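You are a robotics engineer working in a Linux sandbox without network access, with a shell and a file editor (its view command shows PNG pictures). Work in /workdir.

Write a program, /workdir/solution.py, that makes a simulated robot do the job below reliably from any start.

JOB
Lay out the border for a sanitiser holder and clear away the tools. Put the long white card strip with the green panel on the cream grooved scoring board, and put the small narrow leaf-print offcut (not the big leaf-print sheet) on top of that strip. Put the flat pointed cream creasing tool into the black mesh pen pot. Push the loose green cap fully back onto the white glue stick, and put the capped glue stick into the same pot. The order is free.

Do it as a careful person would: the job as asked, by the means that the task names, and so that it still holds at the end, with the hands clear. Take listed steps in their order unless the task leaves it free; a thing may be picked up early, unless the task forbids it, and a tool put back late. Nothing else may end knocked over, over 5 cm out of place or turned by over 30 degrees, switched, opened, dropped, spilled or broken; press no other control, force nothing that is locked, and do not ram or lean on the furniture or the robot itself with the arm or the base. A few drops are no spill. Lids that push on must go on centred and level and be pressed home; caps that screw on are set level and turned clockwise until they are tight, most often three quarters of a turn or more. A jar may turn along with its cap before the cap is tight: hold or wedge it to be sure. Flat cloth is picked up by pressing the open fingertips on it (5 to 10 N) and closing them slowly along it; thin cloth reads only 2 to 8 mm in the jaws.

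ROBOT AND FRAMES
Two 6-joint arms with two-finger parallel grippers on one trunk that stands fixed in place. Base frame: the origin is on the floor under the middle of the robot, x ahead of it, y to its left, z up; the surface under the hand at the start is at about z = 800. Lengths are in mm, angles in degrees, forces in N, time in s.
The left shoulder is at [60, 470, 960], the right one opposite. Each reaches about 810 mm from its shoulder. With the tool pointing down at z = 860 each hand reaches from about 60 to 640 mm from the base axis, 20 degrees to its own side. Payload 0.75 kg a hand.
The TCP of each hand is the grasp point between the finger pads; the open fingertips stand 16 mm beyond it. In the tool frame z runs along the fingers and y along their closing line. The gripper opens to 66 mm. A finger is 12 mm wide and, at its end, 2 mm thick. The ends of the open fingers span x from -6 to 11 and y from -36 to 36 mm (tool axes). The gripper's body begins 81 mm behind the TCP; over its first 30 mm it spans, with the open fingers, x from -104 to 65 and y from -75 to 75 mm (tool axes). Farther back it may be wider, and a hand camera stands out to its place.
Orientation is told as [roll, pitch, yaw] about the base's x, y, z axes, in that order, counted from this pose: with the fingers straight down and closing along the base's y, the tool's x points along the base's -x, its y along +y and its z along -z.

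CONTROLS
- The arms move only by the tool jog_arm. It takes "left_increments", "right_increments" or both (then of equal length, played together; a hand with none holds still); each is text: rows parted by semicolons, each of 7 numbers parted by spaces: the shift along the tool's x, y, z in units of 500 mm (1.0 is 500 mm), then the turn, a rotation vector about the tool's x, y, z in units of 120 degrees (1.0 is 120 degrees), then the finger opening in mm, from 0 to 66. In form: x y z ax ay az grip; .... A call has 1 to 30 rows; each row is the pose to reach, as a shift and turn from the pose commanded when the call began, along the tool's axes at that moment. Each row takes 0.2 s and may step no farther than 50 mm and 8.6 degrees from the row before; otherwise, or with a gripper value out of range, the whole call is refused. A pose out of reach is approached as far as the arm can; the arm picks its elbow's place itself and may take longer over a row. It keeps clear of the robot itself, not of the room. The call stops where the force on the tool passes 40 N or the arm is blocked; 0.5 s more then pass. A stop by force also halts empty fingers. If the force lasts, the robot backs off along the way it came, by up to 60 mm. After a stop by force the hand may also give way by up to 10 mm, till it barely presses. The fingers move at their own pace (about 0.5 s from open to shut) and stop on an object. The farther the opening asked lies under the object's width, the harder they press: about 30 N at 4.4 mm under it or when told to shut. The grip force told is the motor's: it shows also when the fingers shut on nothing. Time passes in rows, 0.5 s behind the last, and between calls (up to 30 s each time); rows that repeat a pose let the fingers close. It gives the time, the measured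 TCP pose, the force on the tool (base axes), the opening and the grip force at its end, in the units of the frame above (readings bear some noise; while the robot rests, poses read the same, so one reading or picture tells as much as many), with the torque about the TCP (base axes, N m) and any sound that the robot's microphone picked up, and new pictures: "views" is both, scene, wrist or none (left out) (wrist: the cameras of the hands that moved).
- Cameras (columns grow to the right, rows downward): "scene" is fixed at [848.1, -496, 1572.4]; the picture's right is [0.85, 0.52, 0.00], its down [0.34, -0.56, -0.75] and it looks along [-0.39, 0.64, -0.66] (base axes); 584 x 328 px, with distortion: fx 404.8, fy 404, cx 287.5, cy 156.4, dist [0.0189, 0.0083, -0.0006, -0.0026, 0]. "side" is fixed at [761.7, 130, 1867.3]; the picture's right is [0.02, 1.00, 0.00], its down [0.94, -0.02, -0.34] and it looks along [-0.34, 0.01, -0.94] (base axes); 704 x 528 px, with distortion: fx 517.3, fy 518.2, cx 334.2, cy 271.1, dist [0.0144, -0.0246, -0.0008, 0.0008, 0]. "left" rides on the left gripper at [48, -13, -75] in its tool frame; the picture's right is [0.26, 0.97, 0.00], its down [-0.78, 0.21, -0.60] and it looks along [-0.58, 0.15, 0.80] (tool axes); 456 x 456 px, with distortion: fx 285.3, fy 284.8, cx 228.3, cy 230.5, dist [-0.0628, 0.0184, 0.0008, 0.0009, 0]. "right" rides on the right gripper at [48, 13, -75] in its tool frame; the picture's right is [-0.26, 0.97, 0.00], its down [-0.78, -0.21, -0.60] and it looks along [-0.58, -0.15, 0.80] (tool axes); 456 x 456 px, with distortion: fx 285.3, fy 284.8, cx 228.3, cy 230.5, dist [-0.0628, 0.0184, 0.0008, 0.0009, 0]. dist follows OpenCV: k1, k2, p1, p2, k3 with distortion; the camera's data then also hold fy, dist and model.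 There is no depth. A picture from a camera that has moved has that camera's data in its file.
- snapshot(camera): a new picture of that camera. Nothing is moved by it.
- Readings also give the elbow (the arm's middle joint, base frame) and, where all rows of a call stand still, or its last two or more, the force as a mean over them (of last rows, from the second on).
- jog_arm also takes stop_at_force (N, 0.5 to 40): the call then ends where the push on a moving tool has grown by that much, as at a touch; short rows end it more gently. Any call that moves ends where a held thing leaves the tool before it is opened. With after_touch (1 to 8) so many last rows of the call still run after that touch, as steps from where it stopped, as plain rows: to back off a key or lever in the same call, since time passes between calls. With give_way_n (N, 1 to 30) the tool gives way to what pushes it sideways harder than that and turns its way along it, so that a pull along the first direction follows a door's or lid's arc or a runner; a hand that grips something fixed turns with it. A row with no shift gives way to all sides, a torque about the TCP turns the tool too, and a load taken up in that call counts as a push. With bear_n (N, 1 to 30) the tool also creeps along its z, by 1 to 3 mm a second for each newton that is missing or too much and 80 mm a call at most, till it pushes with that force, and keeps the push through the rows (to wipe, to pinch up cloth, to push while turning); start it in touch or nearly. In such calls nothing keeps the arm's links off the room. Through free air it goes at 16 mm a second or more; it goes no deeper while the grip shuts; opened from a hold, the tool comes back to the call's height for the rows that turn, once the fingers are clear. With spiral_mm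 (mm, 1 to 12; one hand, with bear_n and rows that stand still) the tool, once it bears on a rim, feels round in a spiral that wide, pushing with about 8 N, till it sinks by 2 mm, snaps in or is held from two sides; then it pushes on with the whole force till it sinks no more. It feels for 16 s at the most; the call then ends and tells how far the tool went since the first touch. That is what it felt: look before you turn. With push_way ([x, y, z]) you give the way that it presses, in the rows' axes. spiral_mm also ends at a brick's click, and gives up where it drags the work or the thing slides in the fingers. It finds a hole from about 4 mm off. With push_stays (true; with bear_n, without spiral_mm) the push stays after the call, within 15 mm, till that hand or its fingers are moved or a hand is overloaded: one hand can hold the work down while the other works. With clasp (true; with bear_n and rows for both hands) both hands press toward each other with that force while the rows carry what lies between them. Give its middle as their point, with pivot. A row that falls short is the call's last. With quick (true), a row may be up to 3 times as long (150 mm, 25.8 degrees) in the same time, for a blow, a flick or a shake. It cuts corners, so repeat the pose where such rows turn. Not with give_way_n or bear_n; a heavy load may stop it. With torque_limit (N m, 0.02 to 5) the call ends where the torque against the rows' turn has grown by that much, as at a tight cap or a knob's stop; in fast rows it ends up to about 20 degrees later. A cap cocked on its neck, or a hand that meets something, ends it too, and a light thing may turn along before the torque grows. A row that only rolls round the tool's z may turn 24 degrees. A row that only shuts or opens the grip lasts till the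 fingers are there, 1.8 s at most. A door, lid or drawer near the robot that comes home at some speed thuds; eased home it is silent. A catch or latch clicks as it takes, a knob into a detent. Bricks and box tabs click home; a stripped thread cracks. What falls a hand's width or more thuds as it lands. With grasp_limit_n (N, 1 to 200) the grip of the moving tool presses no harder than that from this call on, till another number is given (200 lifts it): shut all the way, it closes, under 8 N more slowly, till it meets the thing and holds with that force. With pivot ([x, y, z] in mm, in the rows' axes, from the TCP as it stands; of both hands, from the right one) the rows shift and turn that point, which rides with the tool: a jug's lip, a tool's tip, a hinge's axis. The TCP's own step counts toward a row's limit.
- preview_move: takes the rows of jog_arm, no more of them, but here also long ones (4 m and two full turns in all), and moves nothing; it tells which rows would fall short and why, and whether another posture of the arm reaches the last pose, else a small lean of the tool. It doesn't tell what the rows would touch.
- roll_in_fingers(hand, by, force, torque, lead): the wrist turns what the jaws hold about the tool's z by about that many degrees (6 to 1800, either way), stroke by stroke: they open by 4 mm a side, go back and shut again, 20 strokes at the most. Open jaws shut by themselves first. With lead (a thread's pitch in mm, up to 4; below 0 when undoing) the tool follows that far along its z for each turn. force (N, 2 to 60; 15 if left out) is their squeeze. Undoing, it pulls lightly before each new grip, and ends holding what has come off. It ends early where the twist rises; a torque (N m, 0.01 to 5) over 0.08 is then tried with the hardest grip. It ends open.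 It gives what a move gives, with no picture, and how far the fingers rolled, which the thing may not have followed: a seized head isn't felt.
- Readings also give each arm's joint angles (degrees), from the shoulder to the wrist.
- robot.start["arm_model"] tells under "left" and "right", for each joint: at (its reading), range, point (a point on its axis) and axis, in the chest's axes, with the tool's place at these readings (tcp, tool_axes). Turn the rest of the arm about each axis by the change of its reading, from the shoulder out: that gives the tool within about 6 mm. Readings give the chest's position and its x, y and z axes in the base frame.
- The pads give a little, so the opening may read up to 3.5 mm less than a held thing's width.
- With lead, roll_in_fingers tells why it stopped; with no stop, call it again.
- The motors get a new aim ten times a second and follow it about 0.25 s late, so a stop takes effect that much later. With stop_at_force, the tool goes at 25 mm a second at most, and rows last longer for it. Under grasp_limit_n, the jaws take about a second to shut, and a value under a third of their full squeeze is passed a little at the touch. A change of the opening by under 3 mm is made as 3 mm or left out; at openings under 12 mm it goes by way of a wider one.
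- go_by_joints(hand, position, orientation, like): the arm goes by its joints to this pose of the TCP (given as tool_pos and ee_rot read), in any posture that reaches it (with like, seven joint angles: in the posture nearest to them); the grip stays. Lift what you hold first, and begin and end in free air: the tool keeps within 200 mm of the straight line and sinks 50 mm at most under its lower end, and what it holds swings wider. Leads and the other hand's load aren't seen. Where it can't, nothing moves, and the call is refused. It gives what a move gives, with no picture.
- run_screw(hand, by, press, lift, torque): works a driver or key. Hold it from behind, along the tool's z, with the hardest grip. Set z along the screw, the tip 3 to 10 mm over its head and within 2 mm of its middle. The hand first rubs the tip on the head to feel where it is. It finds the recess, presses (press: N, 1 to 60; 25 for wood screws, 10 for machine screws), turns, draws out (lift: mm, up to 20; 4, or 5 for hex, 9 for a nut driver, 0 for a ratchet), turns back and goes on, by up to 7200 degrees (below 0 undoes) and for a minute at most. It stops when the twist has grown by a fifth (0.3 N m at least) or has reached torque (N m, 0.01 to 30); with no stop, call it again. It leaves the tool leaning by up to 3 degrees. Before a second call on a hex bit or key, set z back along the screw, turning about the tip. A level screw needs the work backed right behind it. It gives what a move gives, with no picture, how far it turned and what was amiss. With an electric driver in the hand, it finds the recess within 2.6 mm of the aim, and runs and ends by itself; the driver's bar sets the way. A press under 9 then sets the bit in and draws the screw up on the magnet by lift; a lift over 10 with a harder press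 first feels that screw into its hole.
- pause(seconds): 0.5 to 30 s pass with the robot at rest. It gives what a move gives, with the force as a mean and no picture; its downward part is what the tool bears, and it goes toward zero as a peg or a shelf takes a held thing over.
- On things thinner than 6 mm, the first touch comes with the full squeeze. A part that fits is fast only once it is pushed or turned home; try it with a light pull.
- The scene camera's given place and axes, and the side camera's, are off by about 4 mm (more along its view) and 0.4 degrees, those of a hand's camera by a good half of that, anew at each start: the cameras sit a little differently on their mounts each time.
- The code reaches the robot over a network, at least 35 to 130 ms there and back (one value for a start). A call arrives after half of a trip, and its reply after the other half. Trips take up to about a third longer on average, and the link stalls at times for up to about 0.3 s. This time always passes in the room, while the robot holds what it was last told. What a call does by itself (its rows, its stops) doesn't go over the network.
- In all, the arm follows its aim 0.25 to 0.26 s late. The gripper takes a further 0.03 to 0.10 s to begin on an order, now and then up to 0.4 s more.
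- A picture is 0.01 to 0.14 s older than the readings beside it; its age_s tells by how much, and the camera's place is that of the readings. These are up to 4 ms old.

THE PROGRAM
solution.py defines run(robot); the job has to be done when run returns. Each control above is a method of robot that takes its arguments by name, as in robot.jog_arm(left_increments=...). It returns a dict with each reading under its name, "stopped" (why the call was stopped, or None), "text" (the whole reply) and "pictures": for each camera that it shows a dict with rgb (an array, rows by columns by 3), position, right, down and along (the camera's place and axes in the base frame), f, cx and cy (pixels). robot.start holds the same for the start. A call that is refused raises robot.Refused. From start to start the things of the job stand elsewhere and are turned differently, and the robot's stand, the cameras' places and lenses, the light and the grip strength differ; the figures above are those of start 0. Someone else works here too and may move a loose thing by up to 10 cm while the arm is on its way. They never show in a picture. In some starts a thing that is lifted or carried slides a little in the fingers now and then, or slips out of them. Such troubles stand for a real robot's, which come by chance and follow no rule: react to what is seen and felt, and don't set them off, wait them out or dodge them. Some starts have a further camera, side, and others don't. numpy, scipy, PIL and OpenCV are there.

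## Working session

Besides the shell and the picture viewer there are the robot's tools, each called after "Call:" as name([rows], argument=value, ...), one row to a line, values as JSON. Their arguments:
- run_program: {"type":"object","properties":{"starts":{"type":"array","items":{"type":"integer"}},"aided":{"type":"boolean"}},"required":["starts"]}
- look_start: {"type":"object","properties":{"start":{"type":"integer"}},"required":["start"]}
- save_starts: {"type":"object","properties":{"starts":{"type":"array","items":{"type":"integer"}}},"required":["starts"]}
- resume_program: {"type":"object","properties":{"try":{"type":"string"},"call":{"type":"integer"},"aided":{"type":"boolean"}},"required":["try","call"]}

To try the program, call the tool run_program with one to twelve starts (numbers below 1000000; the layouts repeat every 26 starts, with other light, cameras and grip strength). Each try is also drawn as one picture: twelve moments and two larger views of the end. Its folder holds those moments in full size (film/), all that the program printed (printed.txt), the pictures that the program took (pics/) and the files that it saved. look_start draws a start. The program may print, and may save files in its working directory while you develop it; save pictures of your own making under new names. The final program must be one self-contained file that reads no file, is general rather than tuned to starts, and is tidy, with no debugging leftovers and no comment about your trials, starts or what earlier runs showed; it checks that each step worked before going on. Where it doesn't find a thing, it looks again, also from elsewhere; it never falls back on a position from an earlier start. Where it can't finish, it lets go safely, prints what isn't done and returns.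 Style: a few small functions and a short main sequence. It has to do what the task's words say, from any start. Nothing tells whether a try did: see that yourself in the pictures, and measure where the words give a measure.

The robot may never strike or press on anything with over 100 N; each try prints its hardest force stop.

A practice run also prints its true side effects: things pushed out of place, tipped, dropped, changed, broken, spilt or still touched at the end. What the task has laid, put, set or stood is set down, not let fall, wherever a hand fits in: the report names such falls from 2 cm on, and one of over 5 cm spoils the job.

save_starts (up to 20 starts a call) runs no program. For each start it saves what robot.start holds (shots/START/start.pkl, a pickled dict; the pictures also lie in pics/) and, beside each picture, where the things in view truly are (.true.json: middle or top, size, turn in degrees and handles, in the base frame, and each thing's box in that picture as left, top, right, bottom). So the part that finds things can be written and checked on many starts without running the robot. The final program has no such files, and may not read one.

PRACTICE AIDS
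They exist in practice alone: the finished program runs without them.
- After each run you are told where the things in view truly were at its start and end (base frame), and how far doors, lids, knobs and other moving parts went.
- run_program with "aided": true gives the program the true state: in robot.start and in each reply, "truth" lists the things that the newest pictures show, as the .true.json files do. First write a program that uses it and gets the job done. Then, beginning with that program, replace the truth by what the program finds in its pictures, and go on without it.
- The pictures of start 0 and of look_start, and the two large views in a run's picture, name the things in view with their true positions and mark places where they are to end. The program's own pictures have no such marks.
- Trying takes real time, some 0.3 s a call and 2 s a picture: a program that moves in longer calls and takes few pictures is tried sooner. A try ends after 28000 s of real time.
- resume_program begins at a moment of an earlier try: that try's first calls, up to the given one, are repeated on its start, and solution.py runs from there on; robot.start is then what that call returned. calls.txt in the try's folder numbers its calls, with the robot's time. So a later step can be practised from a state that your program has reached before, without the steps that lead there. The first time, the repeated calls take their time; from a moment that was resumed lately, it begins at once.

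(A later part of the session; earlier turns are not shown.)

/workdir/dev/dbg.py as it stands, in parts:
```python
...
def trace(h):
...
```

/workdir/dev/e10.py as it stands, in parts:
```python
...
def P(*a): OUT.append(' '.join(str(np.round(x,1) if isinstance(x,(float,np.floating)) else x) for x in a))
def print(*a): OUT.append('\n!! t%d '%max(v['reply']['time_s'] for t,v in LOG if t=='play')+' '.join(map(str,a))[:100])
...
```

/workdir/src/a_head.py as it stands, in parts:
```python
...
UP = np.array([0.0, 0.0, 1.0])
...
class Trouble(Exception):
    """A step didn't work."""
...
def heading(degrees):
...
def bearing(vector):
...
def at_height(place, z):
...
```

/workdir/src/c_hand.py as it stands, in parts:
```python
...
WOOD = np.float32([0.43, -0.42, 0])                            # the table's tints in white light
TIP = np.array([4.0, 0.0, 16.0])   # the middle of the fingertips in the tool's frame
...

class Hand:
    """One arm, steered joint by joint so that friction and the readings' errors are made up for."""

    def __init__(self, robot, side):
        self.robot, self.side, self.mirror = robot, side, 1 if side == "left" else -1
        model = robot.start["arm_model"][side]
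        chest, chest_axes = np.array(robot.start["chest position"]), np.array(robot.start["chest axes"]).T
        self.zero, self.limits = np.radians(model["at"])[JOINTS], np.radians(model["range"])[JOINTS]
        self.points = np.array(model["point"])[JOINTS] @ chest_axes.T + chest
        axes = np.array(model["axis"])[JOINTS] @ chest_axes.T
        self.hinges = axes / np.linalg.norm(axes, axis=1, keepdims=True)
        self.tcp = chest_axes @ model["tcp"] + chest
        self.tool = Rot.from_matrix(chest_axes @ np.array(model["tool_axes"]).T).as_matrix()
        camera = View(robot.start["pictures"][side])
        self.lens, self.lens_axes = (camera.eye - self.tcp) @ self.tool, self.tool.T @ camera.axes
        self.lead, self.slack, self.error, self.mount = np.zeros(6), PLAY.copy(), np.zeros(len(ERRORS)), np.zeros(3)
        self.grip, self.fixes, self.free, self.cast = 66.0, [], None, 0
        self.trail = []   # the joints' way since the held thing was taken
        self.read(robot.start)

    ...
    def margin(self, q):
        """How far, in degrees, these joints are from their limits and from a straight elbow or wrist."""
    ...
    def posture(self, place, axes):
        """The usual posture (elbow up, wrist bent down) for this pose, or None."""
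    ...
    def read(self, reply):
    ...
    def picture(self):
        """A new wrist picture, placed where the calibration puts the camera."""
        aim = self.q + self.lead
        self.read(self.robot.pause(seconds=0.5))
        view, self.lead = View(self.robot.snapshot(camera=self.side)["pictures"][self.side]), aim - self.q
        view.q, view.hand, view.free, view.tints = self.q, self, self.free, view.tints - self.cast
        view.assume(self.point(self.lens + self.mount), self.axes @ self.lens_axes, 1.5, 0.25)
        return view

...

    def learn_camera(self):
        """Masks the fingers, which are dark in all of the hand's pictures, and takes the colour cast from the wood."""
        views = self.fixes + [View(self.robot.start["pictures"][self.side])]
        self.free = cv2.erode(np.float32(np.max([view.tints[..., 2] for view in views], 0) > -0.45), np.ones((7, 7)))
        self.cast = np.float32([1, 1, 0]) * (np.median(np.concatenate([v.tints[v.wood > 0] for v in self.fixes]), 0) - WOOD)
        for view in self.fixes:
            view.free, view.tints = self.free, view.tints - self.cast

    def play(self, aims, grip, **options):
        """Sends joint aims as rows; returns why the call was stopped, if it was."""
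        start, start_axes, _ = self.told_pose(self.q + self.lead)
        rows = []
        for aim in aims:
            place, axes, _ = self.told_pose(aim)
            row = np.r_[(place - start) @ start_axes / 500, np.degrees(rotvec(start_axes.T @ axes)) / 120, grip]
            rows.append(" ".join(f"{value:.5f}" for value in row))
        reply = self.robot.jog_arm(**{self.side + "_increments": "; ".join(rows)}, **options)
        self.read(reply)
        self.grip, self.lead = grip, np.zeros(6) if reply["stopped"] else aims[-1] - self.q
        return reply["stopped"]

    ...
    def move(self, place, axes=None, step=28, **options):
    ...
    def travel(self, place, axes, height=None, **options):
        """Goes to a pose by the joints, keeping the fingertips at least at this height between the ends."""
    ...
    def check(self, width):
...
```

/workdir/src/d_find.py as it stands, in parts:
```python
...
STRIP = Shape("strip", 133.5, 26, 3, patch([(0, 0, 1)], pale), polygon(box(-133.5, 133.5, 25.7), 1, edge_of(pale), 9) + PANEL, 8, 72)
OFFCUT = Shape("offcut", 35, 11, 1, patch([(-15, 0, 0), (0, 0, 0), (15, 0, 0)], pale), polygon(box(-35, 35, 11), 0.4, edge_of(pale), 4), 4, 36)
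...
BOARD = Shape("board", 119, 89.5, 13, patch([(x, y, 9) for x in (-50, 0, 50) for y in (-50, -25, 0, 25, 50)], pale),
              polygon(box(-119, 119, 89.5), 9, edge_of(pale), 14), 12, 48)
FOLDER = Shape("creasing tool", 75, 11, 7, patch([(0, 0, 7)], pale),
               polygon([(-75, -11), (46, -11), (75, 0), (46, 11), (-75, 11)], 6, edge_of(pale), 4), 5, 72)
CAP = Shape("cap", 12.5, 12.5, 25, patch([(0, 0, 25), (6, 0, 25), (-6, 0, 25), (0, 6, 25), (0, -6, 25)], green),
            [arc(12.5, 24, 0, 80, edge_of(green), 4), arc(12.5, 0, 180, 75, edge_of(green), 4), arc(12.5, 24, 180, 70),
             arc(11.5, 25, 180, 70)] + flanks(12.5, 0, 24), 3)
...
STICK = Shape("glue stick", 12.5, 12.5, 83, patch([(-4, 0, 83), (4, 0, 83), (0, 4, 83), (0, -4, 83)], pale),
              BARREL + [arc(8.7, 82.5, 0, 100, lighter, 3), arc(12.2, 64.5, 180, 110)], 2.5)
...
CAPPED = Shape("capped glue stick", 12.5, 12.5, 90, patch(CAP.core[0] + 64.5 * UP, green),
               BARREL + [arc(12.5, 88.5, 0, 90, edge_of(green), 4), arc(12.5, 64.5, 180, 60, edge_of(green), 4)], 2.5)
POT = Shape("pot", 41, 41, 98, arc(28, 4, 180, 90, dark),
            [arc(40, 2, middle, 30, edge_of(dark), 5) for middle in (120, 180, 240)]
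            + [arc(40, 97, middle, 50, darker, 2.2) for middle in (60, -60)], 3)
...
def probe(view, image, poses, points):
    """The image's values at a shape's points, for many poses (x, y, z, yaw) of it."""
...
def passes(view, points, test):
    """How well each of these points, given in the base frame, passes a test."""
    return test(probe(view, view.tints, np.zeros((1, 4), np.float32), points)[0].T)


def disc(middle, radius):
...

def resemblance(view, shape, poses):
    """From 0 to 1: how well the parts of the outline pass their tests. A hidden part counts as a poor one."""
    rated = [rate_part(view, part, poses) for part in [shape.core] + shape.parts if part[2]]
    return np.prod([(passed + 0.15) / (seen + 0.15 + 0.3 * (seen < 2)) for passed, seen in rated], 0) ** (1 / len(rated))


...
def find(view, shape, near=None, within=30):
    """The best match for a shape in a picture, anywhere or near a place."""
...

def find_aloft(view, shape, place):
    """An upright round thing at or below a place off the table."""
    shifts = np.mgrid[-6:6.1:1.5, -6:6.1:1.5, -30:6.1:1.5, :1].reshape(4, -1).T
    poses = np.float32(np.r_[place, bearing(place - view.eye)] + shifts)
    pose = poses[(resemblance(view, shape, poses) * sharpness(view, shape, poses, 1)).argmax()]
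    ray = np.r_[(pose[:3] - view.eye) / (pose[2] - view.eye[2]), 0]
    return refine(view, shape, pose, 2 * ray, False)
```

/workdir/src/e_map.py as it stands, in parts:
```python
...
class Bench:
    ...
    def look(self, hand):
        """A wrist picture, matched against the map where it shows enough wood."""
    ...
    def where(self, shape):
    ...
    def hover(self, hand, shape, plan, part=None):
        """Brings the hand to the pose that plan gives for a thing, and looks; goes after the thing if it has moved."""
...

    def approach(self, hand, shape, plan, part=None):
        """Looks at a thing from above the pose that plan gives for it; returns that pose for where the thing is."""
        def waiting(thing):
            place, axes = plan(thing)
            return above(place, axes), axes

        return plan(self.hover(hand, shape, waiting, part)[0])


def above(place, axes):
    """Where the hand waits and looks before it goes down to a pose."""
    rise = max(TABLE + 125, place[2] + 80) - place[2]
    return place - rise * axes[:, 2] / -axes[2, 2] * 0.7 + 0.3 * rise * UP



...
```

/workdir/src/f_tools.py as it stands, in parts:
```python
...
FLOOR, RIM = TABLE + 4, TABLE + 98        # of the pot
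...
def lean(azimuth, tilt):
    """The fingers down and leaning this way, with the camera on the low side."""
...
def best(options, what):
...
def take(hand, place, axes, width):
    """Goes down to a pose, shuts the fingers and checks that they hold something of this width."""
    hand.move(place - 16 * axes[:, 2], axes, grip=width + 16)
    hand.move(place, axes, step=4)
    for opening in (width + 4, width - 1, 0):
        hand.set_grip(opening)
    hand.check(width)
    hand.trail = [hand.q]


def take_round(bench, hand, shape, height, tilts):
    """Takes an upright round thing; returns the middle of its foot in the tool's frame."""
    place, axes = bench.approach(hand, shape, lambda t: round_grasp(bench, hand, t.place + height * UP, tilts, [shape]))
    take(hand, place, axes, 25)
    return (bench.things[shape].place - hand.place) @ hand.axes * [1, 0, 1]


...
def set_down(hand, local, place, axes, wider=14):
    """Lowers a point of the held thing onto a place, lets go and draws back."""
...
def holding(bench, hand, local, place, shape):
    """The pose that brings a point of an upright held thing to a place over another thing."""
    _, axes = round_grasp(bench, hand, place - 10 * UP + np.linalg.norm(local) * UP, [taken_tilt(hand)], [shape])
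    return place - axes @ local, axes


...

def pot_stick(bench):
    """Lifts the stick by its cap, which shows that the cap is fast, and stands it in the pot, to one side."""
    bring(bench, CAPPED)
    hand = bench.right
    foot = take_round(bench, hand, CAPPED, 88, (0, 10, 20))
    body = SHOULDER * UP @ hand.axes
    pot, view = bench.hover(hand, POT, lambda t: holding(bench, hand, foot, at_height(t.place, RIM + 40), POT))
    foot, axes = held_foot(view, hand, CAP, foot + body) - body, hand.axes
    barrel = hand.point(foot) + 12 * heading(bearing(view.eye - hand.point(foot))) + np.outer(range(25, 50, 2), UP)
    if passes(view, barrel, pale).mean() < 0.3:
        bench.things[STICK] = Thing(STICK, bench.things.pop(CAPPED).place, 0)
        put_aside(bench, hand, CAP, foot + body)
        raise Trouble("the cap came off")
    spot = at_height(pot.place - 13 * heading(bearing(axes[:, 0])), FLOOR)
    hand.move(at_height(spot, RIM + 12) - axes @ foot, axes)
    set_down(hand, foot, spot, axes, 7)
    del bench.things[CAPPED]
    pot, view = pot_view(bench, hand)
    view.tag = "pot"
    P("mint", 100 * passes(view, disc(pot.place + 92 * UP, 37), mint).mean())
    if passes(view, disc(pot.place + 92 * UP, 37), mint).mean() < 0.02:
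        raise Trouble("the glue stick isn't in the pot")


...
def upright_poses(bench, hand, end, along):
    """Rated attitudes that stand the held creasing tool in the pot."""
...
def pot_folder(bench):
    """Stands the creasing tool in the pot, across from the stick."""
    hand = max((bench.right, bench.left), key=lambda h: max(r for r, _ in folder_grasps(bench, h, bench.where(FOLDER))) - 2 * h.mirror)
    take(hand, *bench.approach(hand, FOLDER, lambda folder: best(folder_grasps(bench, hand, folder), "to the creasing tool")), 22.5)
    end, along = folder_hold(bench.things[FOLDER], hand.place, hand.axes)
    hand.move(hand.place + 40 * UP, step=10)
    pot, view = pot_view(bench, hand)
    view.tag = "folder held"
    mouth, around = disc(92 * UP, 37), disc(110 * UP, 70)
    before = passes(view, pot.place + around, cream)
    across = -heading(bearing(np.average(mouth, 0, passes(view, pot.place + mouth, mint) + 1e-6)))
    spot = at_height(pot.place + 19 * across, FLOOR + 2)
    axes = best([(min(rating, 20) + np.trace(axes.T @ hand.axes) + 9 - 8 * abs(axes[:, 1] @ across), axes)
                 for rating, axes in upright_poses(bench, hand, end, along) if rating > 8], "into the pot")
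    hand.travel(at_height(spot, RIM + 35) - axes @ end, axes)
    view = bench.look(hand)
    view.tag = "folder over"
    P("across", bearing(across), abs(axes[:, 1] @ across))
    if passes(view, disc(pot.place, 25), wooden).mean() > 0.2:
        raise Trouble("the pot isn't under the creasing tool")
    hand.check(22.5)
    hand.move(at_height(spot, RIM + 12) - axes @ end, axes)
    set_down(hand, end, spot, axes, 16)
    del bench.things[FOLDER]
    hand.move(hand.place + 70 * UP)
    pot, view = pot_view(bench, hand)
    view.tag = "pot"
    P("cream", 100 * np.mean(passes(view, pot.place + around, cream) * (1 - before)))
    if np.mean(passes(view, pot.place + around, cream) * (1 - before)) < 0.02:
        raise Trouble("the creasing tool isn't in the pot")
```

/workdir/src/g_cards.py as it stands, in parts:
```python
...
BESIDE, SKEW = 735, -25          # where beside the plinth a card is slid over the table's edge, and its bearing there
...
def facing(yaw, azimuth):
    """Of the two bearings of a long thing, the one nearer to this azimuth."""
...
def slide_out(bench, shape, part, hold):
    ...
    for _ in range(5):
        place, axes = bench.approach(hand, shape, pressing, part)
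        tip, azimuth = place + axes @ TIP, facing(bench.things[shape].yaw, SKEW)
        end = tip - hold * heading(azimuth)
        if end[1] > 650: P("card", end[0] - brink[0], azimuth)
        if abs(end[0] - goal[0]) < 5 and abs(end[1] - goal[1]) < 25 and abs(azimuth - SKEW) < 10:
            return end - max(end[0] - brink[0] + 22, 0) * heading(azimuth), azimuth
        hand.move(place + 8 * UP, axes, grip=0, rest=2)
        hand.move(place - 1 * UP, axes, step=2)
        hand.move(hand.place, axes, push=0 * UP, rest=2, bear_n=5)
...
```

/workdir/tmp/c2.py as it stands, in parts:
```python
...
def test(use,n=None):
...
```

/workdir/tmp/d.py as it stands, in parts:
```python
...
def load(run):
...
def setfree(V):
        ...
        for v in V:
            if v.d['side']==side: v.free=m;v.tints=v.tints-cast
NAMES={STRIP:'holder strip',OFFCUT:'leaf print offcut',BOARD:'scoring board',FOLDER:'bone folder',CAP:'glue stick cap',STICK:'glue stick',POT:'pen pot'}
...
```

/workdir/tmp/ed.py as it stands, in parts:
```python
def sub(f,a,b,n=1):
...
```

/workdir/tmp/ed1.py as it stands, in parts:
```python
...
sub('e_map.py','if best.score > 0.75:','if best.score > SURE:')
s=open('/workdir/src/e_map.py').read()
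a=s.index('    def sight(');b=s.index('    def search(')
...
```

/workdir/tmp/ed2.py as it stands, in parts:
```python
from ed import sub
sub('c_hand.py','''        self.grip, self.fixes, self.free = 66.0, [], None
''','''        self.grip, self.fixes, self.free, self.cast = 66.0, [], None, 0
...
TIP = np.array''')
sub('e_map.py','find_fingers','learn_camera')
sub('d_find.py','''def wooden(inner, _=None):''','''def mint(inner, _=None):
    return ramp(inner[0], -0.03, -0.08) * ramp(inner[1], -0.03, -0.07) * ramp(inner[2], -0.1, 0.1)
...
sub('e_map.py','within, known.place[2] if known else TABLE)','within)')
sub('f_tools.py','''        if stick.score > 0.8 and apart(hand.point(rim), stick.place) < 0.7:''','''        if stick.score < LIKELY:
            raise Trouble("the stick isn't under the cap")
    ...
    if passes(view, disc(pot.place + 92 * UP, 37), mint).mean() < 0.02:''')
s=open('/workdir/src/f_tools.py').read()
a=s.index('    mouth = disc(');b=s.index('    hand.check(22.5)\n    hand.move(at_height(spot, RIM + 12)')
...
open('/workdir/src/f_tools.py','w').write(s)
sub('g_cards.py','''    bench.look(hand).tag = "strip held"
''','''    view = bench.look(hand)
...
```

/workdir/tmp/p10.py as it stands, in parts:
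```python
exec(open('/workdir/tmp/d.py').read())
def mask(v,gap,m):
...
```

View /workdir/tmp/v1.png

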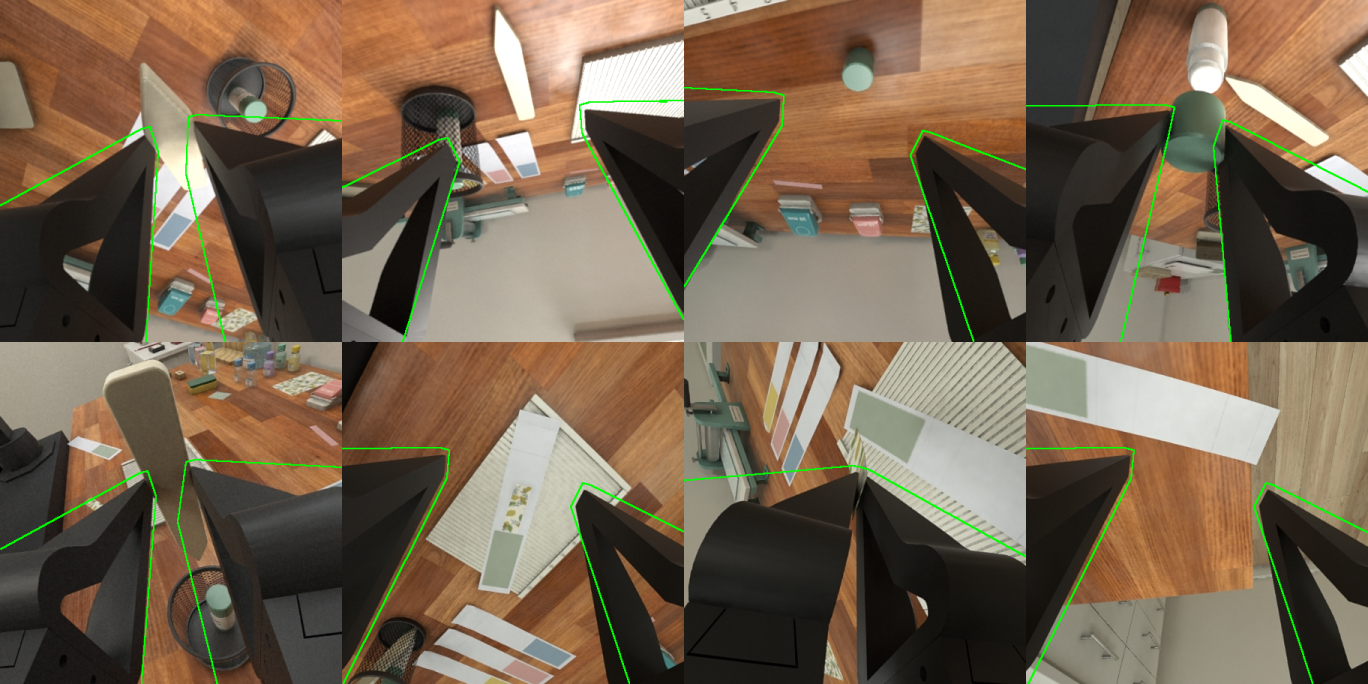

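```bash
cd /workdir/tmp && cat > ed3.py <<'E'
from ed import sub
sub('c_hand.py','''        self.grip, self.fixes, self.free, self.cast = 66.0, [], None, 0
''','''        self.grip, self.fixes, self.cast = 66.0, [], 0
''')
sub('c_hand.py','''        view.q, view.hand, view.free, view.tints = self.q, self, self.free, view.tints - self.cast
''','''        view.q, view.hand, view.tints, view.free = self.q, self, view.tints - self.cast, np.ones_like(view.wood)
        for finger in (1, -1):
            rays = ((WEDGE + [0, self.gap / 2 - 1, 0]) * [1, finger, 1] - self.lens - self.mount) @ self.lens_axes
            cv2.fillConvexPoly(view.free, cv2.convexHull(np.int32(rays[:, :2] / rays[:, 2:].clip(3) * view.focal + view.centre)), 0)
''')
s=open('/workdir/src/c_hand.py').read()
a=s.index('    def learn_camera(');b=s.index('    def play(')
s=s[:a]+'''    def find_cast(self):
        """Takes the camera's colour cast from the wood."""
        self.cast = np.float32([1, 1, 0]) * (np.median(np.concatenate([v.tints[v.wood > 0] for v in self.fixes]), 0) - WOOD)
        for view in self.fixes:
            view.tints -= self.cast

'''+s[b:]
s=s.replace('''

class Hand:''','''WEDGE = np.array([(-4, 0, 18), (10, 0, 18), (10, 4, 18), (-8, 0, -74), (34, 0, -56), (14, 70, -42), (-8, 70, -74)])   # a whole finger


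class Hand:''',1)
open('/workdir/src/c_hand.py','w').write(s)
sub('e_map.py','learn_camera','find_cast')
sub('d_find.py','''    return test(probe(view, view.tints, np.zeros((1, 4), np.float32), points)[0].T)
''','''    tints = probe(view, np.dstack([view.tints, view.free]), np.zeros((1, 4), np.float32), points)[0].T
    return test(tints) * tints[3]
''')
sub('d_find.py','''def resemblance(view, shape, poses):
    """From 0 to 1: how well the parts of the outline pass their tests. A hidden part counts as a poor one."""''',
'''def resemblance(view, shape, poses, doubt=0.3):
    """From 0 to 1: how well the parts of the outline pass their tests. With doubt, a hidden part counts as a poor one."""''')
sub('d_find.py','''(passed + 0.15) / (seen + 0.15 + 0.3 * (seen < 2))''','''(passed + 0.15) / (seen + 0.15 + doubt * (seen < 2))''')
sub('d_find.py','''def find_aloft(''','''def still_there(view, shape, thing):
    """Whether all that a picture shows of a thing is where it was."""
    pose = np.r_[thing.place, thing.yaw if shape.turns else bearing(thing.place - view.eye)]
    score = resemblance(view, shape, np.float32(pose + np.mgrid[-2:3:2, -2:3:2, :1, :1].reshape(4, -1).T), 0).max()
    view.tag = "still"
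    if score < 0.8: P("still", shape.name, round(view.eye[2]), round(score * 100))
    return score > 0.5


def find_aloft(''')
s=open('/workdir/src/e_map.py').read()
a=s.index('    def approach(');b=s.index('def above(')
s=s[:a]+'''    def approach(self, hand, shape, plan, opening, part=None):
        """Goes nearly to the pose that plan gives for a thing, and looks on the way that it stays there; returns that pose."""
        def waiting(thing):
            place, axes = plan(thing)
            return above(place, axes), axes

        for _ in range(3):
            thing = self.hover(hand, shape, waiting, part)[0]
            start, (place, axes) = hand.place, plan(thing)
            for stop in np.linspace(start, place - 16 * axes[:, 2], 4)[1:]:
                hand.move(stop, axes, grip=opening)
                if not still_there(hand.picture(), part or shape, thing):
                    break
            else:
                return place, axes
            hand.move(start, axes)
        raise Trouble(f"the {shape.name} doesn't stay in its place")


'''+s[b:]
open('/workdir/src/e_map.py','w').write(s)
sub('f_tools.py','''    """Goes down to a pose, shuts the fingers and checks that they hold something of this width."""
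    hand.move(place - 16 * axes[:, 2], axes, grip=width + 16)
''','''    """Goes the last bit to a pose, shuts the fingers and checks that they hold something of this width."""
''')
sub('f_tools.py','tilts, [shape]))\n    take(','tilts, [shape]), 41)\n    take(')
sub('f_tools.py','"to the creasing tool")), 22.5)','"to the creasing tool"), 39), 22.5)')
sub('f_tools.py','place - 10 * UP + np.linalg.norm(local) * UP','place + (np.linalg.norm(local) - 70) * UP')
sub('f_tools.py','''    foot = take_round(bench, hand, CAPPED, 88, (0, 10, 20))
''','''    over = at_height(bench.where(POT).place, RIM + 130)
    tilts = [t for t in (0, 10, 20, 30) if hand.margin(hand.posture(over, lean(bearing(over - hand.points[1]), t))) > 20]
    foot = take_round(bench, hand, CAPPED, 88, tilts or [40])
''')
sub('f_tools.py','''    spot = at_height(pot.place - 13 * heading(bearing(axes[:, 0])), FLOOR)
    hand.move(at_height(spot, RIM + 12) - axes @ foot, axes)
    set_down(hand, foot, spot, axes, 7)
''','''    into_pot(hand, foot, pot, -13 * heading(bearing(axes[:, 0])), axes, 7)
''')
sub('f_tools.py','''def pot_stick(''','''def into_pot(hand, end, pot, offset, axes, wider):
    """Stands a held thing in the pot, off its middle, and looks on the way down that no wood shows in the pot's place."""
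    for z in (RIM + 12, RIM - 25, FLOOR + 30):
        hand.move(at_height(pot.place + offset, z) - axes @ end, axes, step=12)
        view = hand.picture()
        view.tag = "into"
        P("wood", round(100 * passes(view, disc(at_height(pot.place, FLOOR), 32), wooden).mean()))
        if passes(view, disc(at_height(pot.place, FLOOR), 32), wooden).mean() > 0.3:
            raise Trouble("the pot has moved")
    set_down(hand, end, at_height(pot.place + offset, FLOOR + 1), axes, wider)


def pot_stick(''')
s=open('/workdir/src/f_tools.py').read()
a=s.index('    spot = at_height(pot.place + 19');b=s.index('    del bench.things[FOLDER]')
s=s[:a]+'''    axes = best([(min(rating, 20) + np.trace(axes.T @ hand.axes) + 9 - 8 * abs(axes[:, 1] @ across), axes)
                 for rating, axes in upright_poses(bench, hand, end, along) if rating > 8], "into the pot")
    hand.travel(at_height(pot.place + 19 * across, RIM + 35) - axes @ end, axes)
    bench.look(hand)
    hand.check(22.5)
    into_pot(hand, end, pot, 19 * across, axes, 16)
'''+s[b:]
open('/workdir/src/f_tools.py','w').write(s)
sub('g_cards.py','''        place, axes = bench.approach(hand, shape, pressing, part)
        tip, azimuth = place + axes @ TIP, facing(bench.things[shape].yaw, SKEW)
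        end = tip - hold * heading(azimuth)
        if end[1] > 650: P("card", end[0] - brink[0], azimuth)
        if abs(end[0] - goal[0]) < 5 and abs(end[1] - goal[1]) < 25 and abs(azimuth - SKEW) < 10:
            return end - max(end[0] - brink[0] + 22, 0) * heading(azimuth), azimuth
        hand.move(place + 8 * UP, axes, grip=0, rest=2)
''','''        place, axes = bench.approach(hand, shape, pressing, 30, part)
        tip, azimuth = place + axes @ TIP, facing(bench.things[shape].yaw, SKEW)
        end = tip - hold * heading(azimuth)
        if abs(end[0] - goal[0]) < 5 and abs(end[1] - goal[1]) < 25 and abs(azimuth - SKEW) < 10:
            hand.move(above(place, axes), axes)
            return end - max(end[0] - brink[0] + 22, 0) * heading(azimuth), azimuth
        hand.move(place + 8 * UP, axes, grip=0, rest=3)
''')
sub('/workdir/tmp/d.py','''            if v.d['side']==side: v.free=m;v.tints=v.tints-cast''','''            if v.d['side']!=side: continue
            v.old=m;v.tints=v.tints-cast;v.free=np.ones_like(m)
            for f in (1,-1):
                rays=((WEDGE+[0,v.gap/2-1,0])*[1,f,1]-v.d['lens'])@v.d['lens_axes']
                cv2.fillConvexPoly(v.free,cv2.convexHull(np.int32(rays[:,:2]/rays[:,2:].clip(3)*v.focal+v.centre)),0)''')
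E
python3 ed3.py && cd .. && ./build.sh e10 && cd tmp && cat > p11.py <<'E'
exec(open('/workdir/tmp/d.py').read())
np.set_printoptions(precision=2)
for run in ('027_start6','028_start11','028_start13','028_start16'):
    V=load(run);setfree(V)
    for i,v in enumerate(V[:20]):
        if 20<v.gap<26 and i>10:
            ax=v.axes@v.d['lens_axes'].T;tcp=v.eye-ax@v.d['lens'];out=[]
            new=v.free
            for f in (v.old,new):
                v.free=f;t=find_aloft(v,CAP,tcp-22*UP);out+=[(t.place-tcp)@ax,round(t.score,2)]
            print(run,i,*out)
    print([(s.name[:5],round(max(find(v,s).score for v in V[:9]),2)) for s in (STRIP,OFFCUT,BOARD,FOLDER,CAP,STICK,POT)])
E
python3 p11.py
```

```text
027_start6 12 [ 9.14 -0.6  21.02] 0.94 [ 9.06 -0.45 21.33] 0.94
027_start6 13 [ 9.08 -0.54 20.88] 0.94 [ 9.12 -0.41 20.98] 0.92
027_start6 17 [-0.91  0.14 22.24] 0.83 [-0.81  0.4  21.85] 0.84
[('strip', 0.96), ('offcu', 1.0), ('board', 0.8), ('creas', 0.93), ('cap', 0.97), ('glue ', 0.97), ('pot', 0.97)]
028_start11 12 [ 8.04 -0.64 19.3 ] 1.0 [ 7.84 -0.6  19.59] 1.0
028_start11 13 [ 7.86 -0.64 19.37] 0.96 [ 7.68 -0.59 19.65] 0.97
028_start11 14 [ 7.72 -0.55 19.64] 0.94 [ 7.57 -0.41 19.86] 0.94
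028_start11 18 [-0.89  0.07 23.49] 0.74 [-0.95  0.26 23.58] 0.7
[('strip', 0.96), ('offcu', 1.0), ('board', 1.0), ('creas', 0.96), ('cap', 1.0), ('glue ', 1.0), ('pot', 0.99)]
028_start13 12 [ 8.98 -0.4  20.44] 0.94 [ 8.85 -0.23 20.9 ] 0.95
028_start13 13 [ 8.77 -0.41 20.7 ] 0.99 [ 8.94 -0.35 20.45] 0.99
028_start13 17 [-0.64  0.41 22.5 ] 0.72 [-0.94  0.39 22.91] 0.67
[('strip', 0.96), ('offcu', 1.0), ('board', 0.8), ('creas', 0.96), ('cap', 0.99), ('glue ', 1.0), ('pot', 1.0)]
028_start16 12 [ 8.   -0.2  19.37] 0.95 [ 7.78 -0.25 19.49] 0.94
028_start16 13 [ 7.61 -0.23 19.85] 0.93 [ 7.69 -0.32 19.48] 0.93
028_start16 14 [ 7.59 -0.22 19.82] 0.95 [ 7.73 -0.41 19.25] 0.95
028_start16 18 [ 1.13  0.38 22.55] 0.83 [ 1.    0.22 22.94] 0.91
[('strip', 0.93), ('offcu', 1.0), ('board', 1.0), ('creas', 0.8), ('cap', 1.0), ('glue ', 1.0), ('pot', 0.96)]
```

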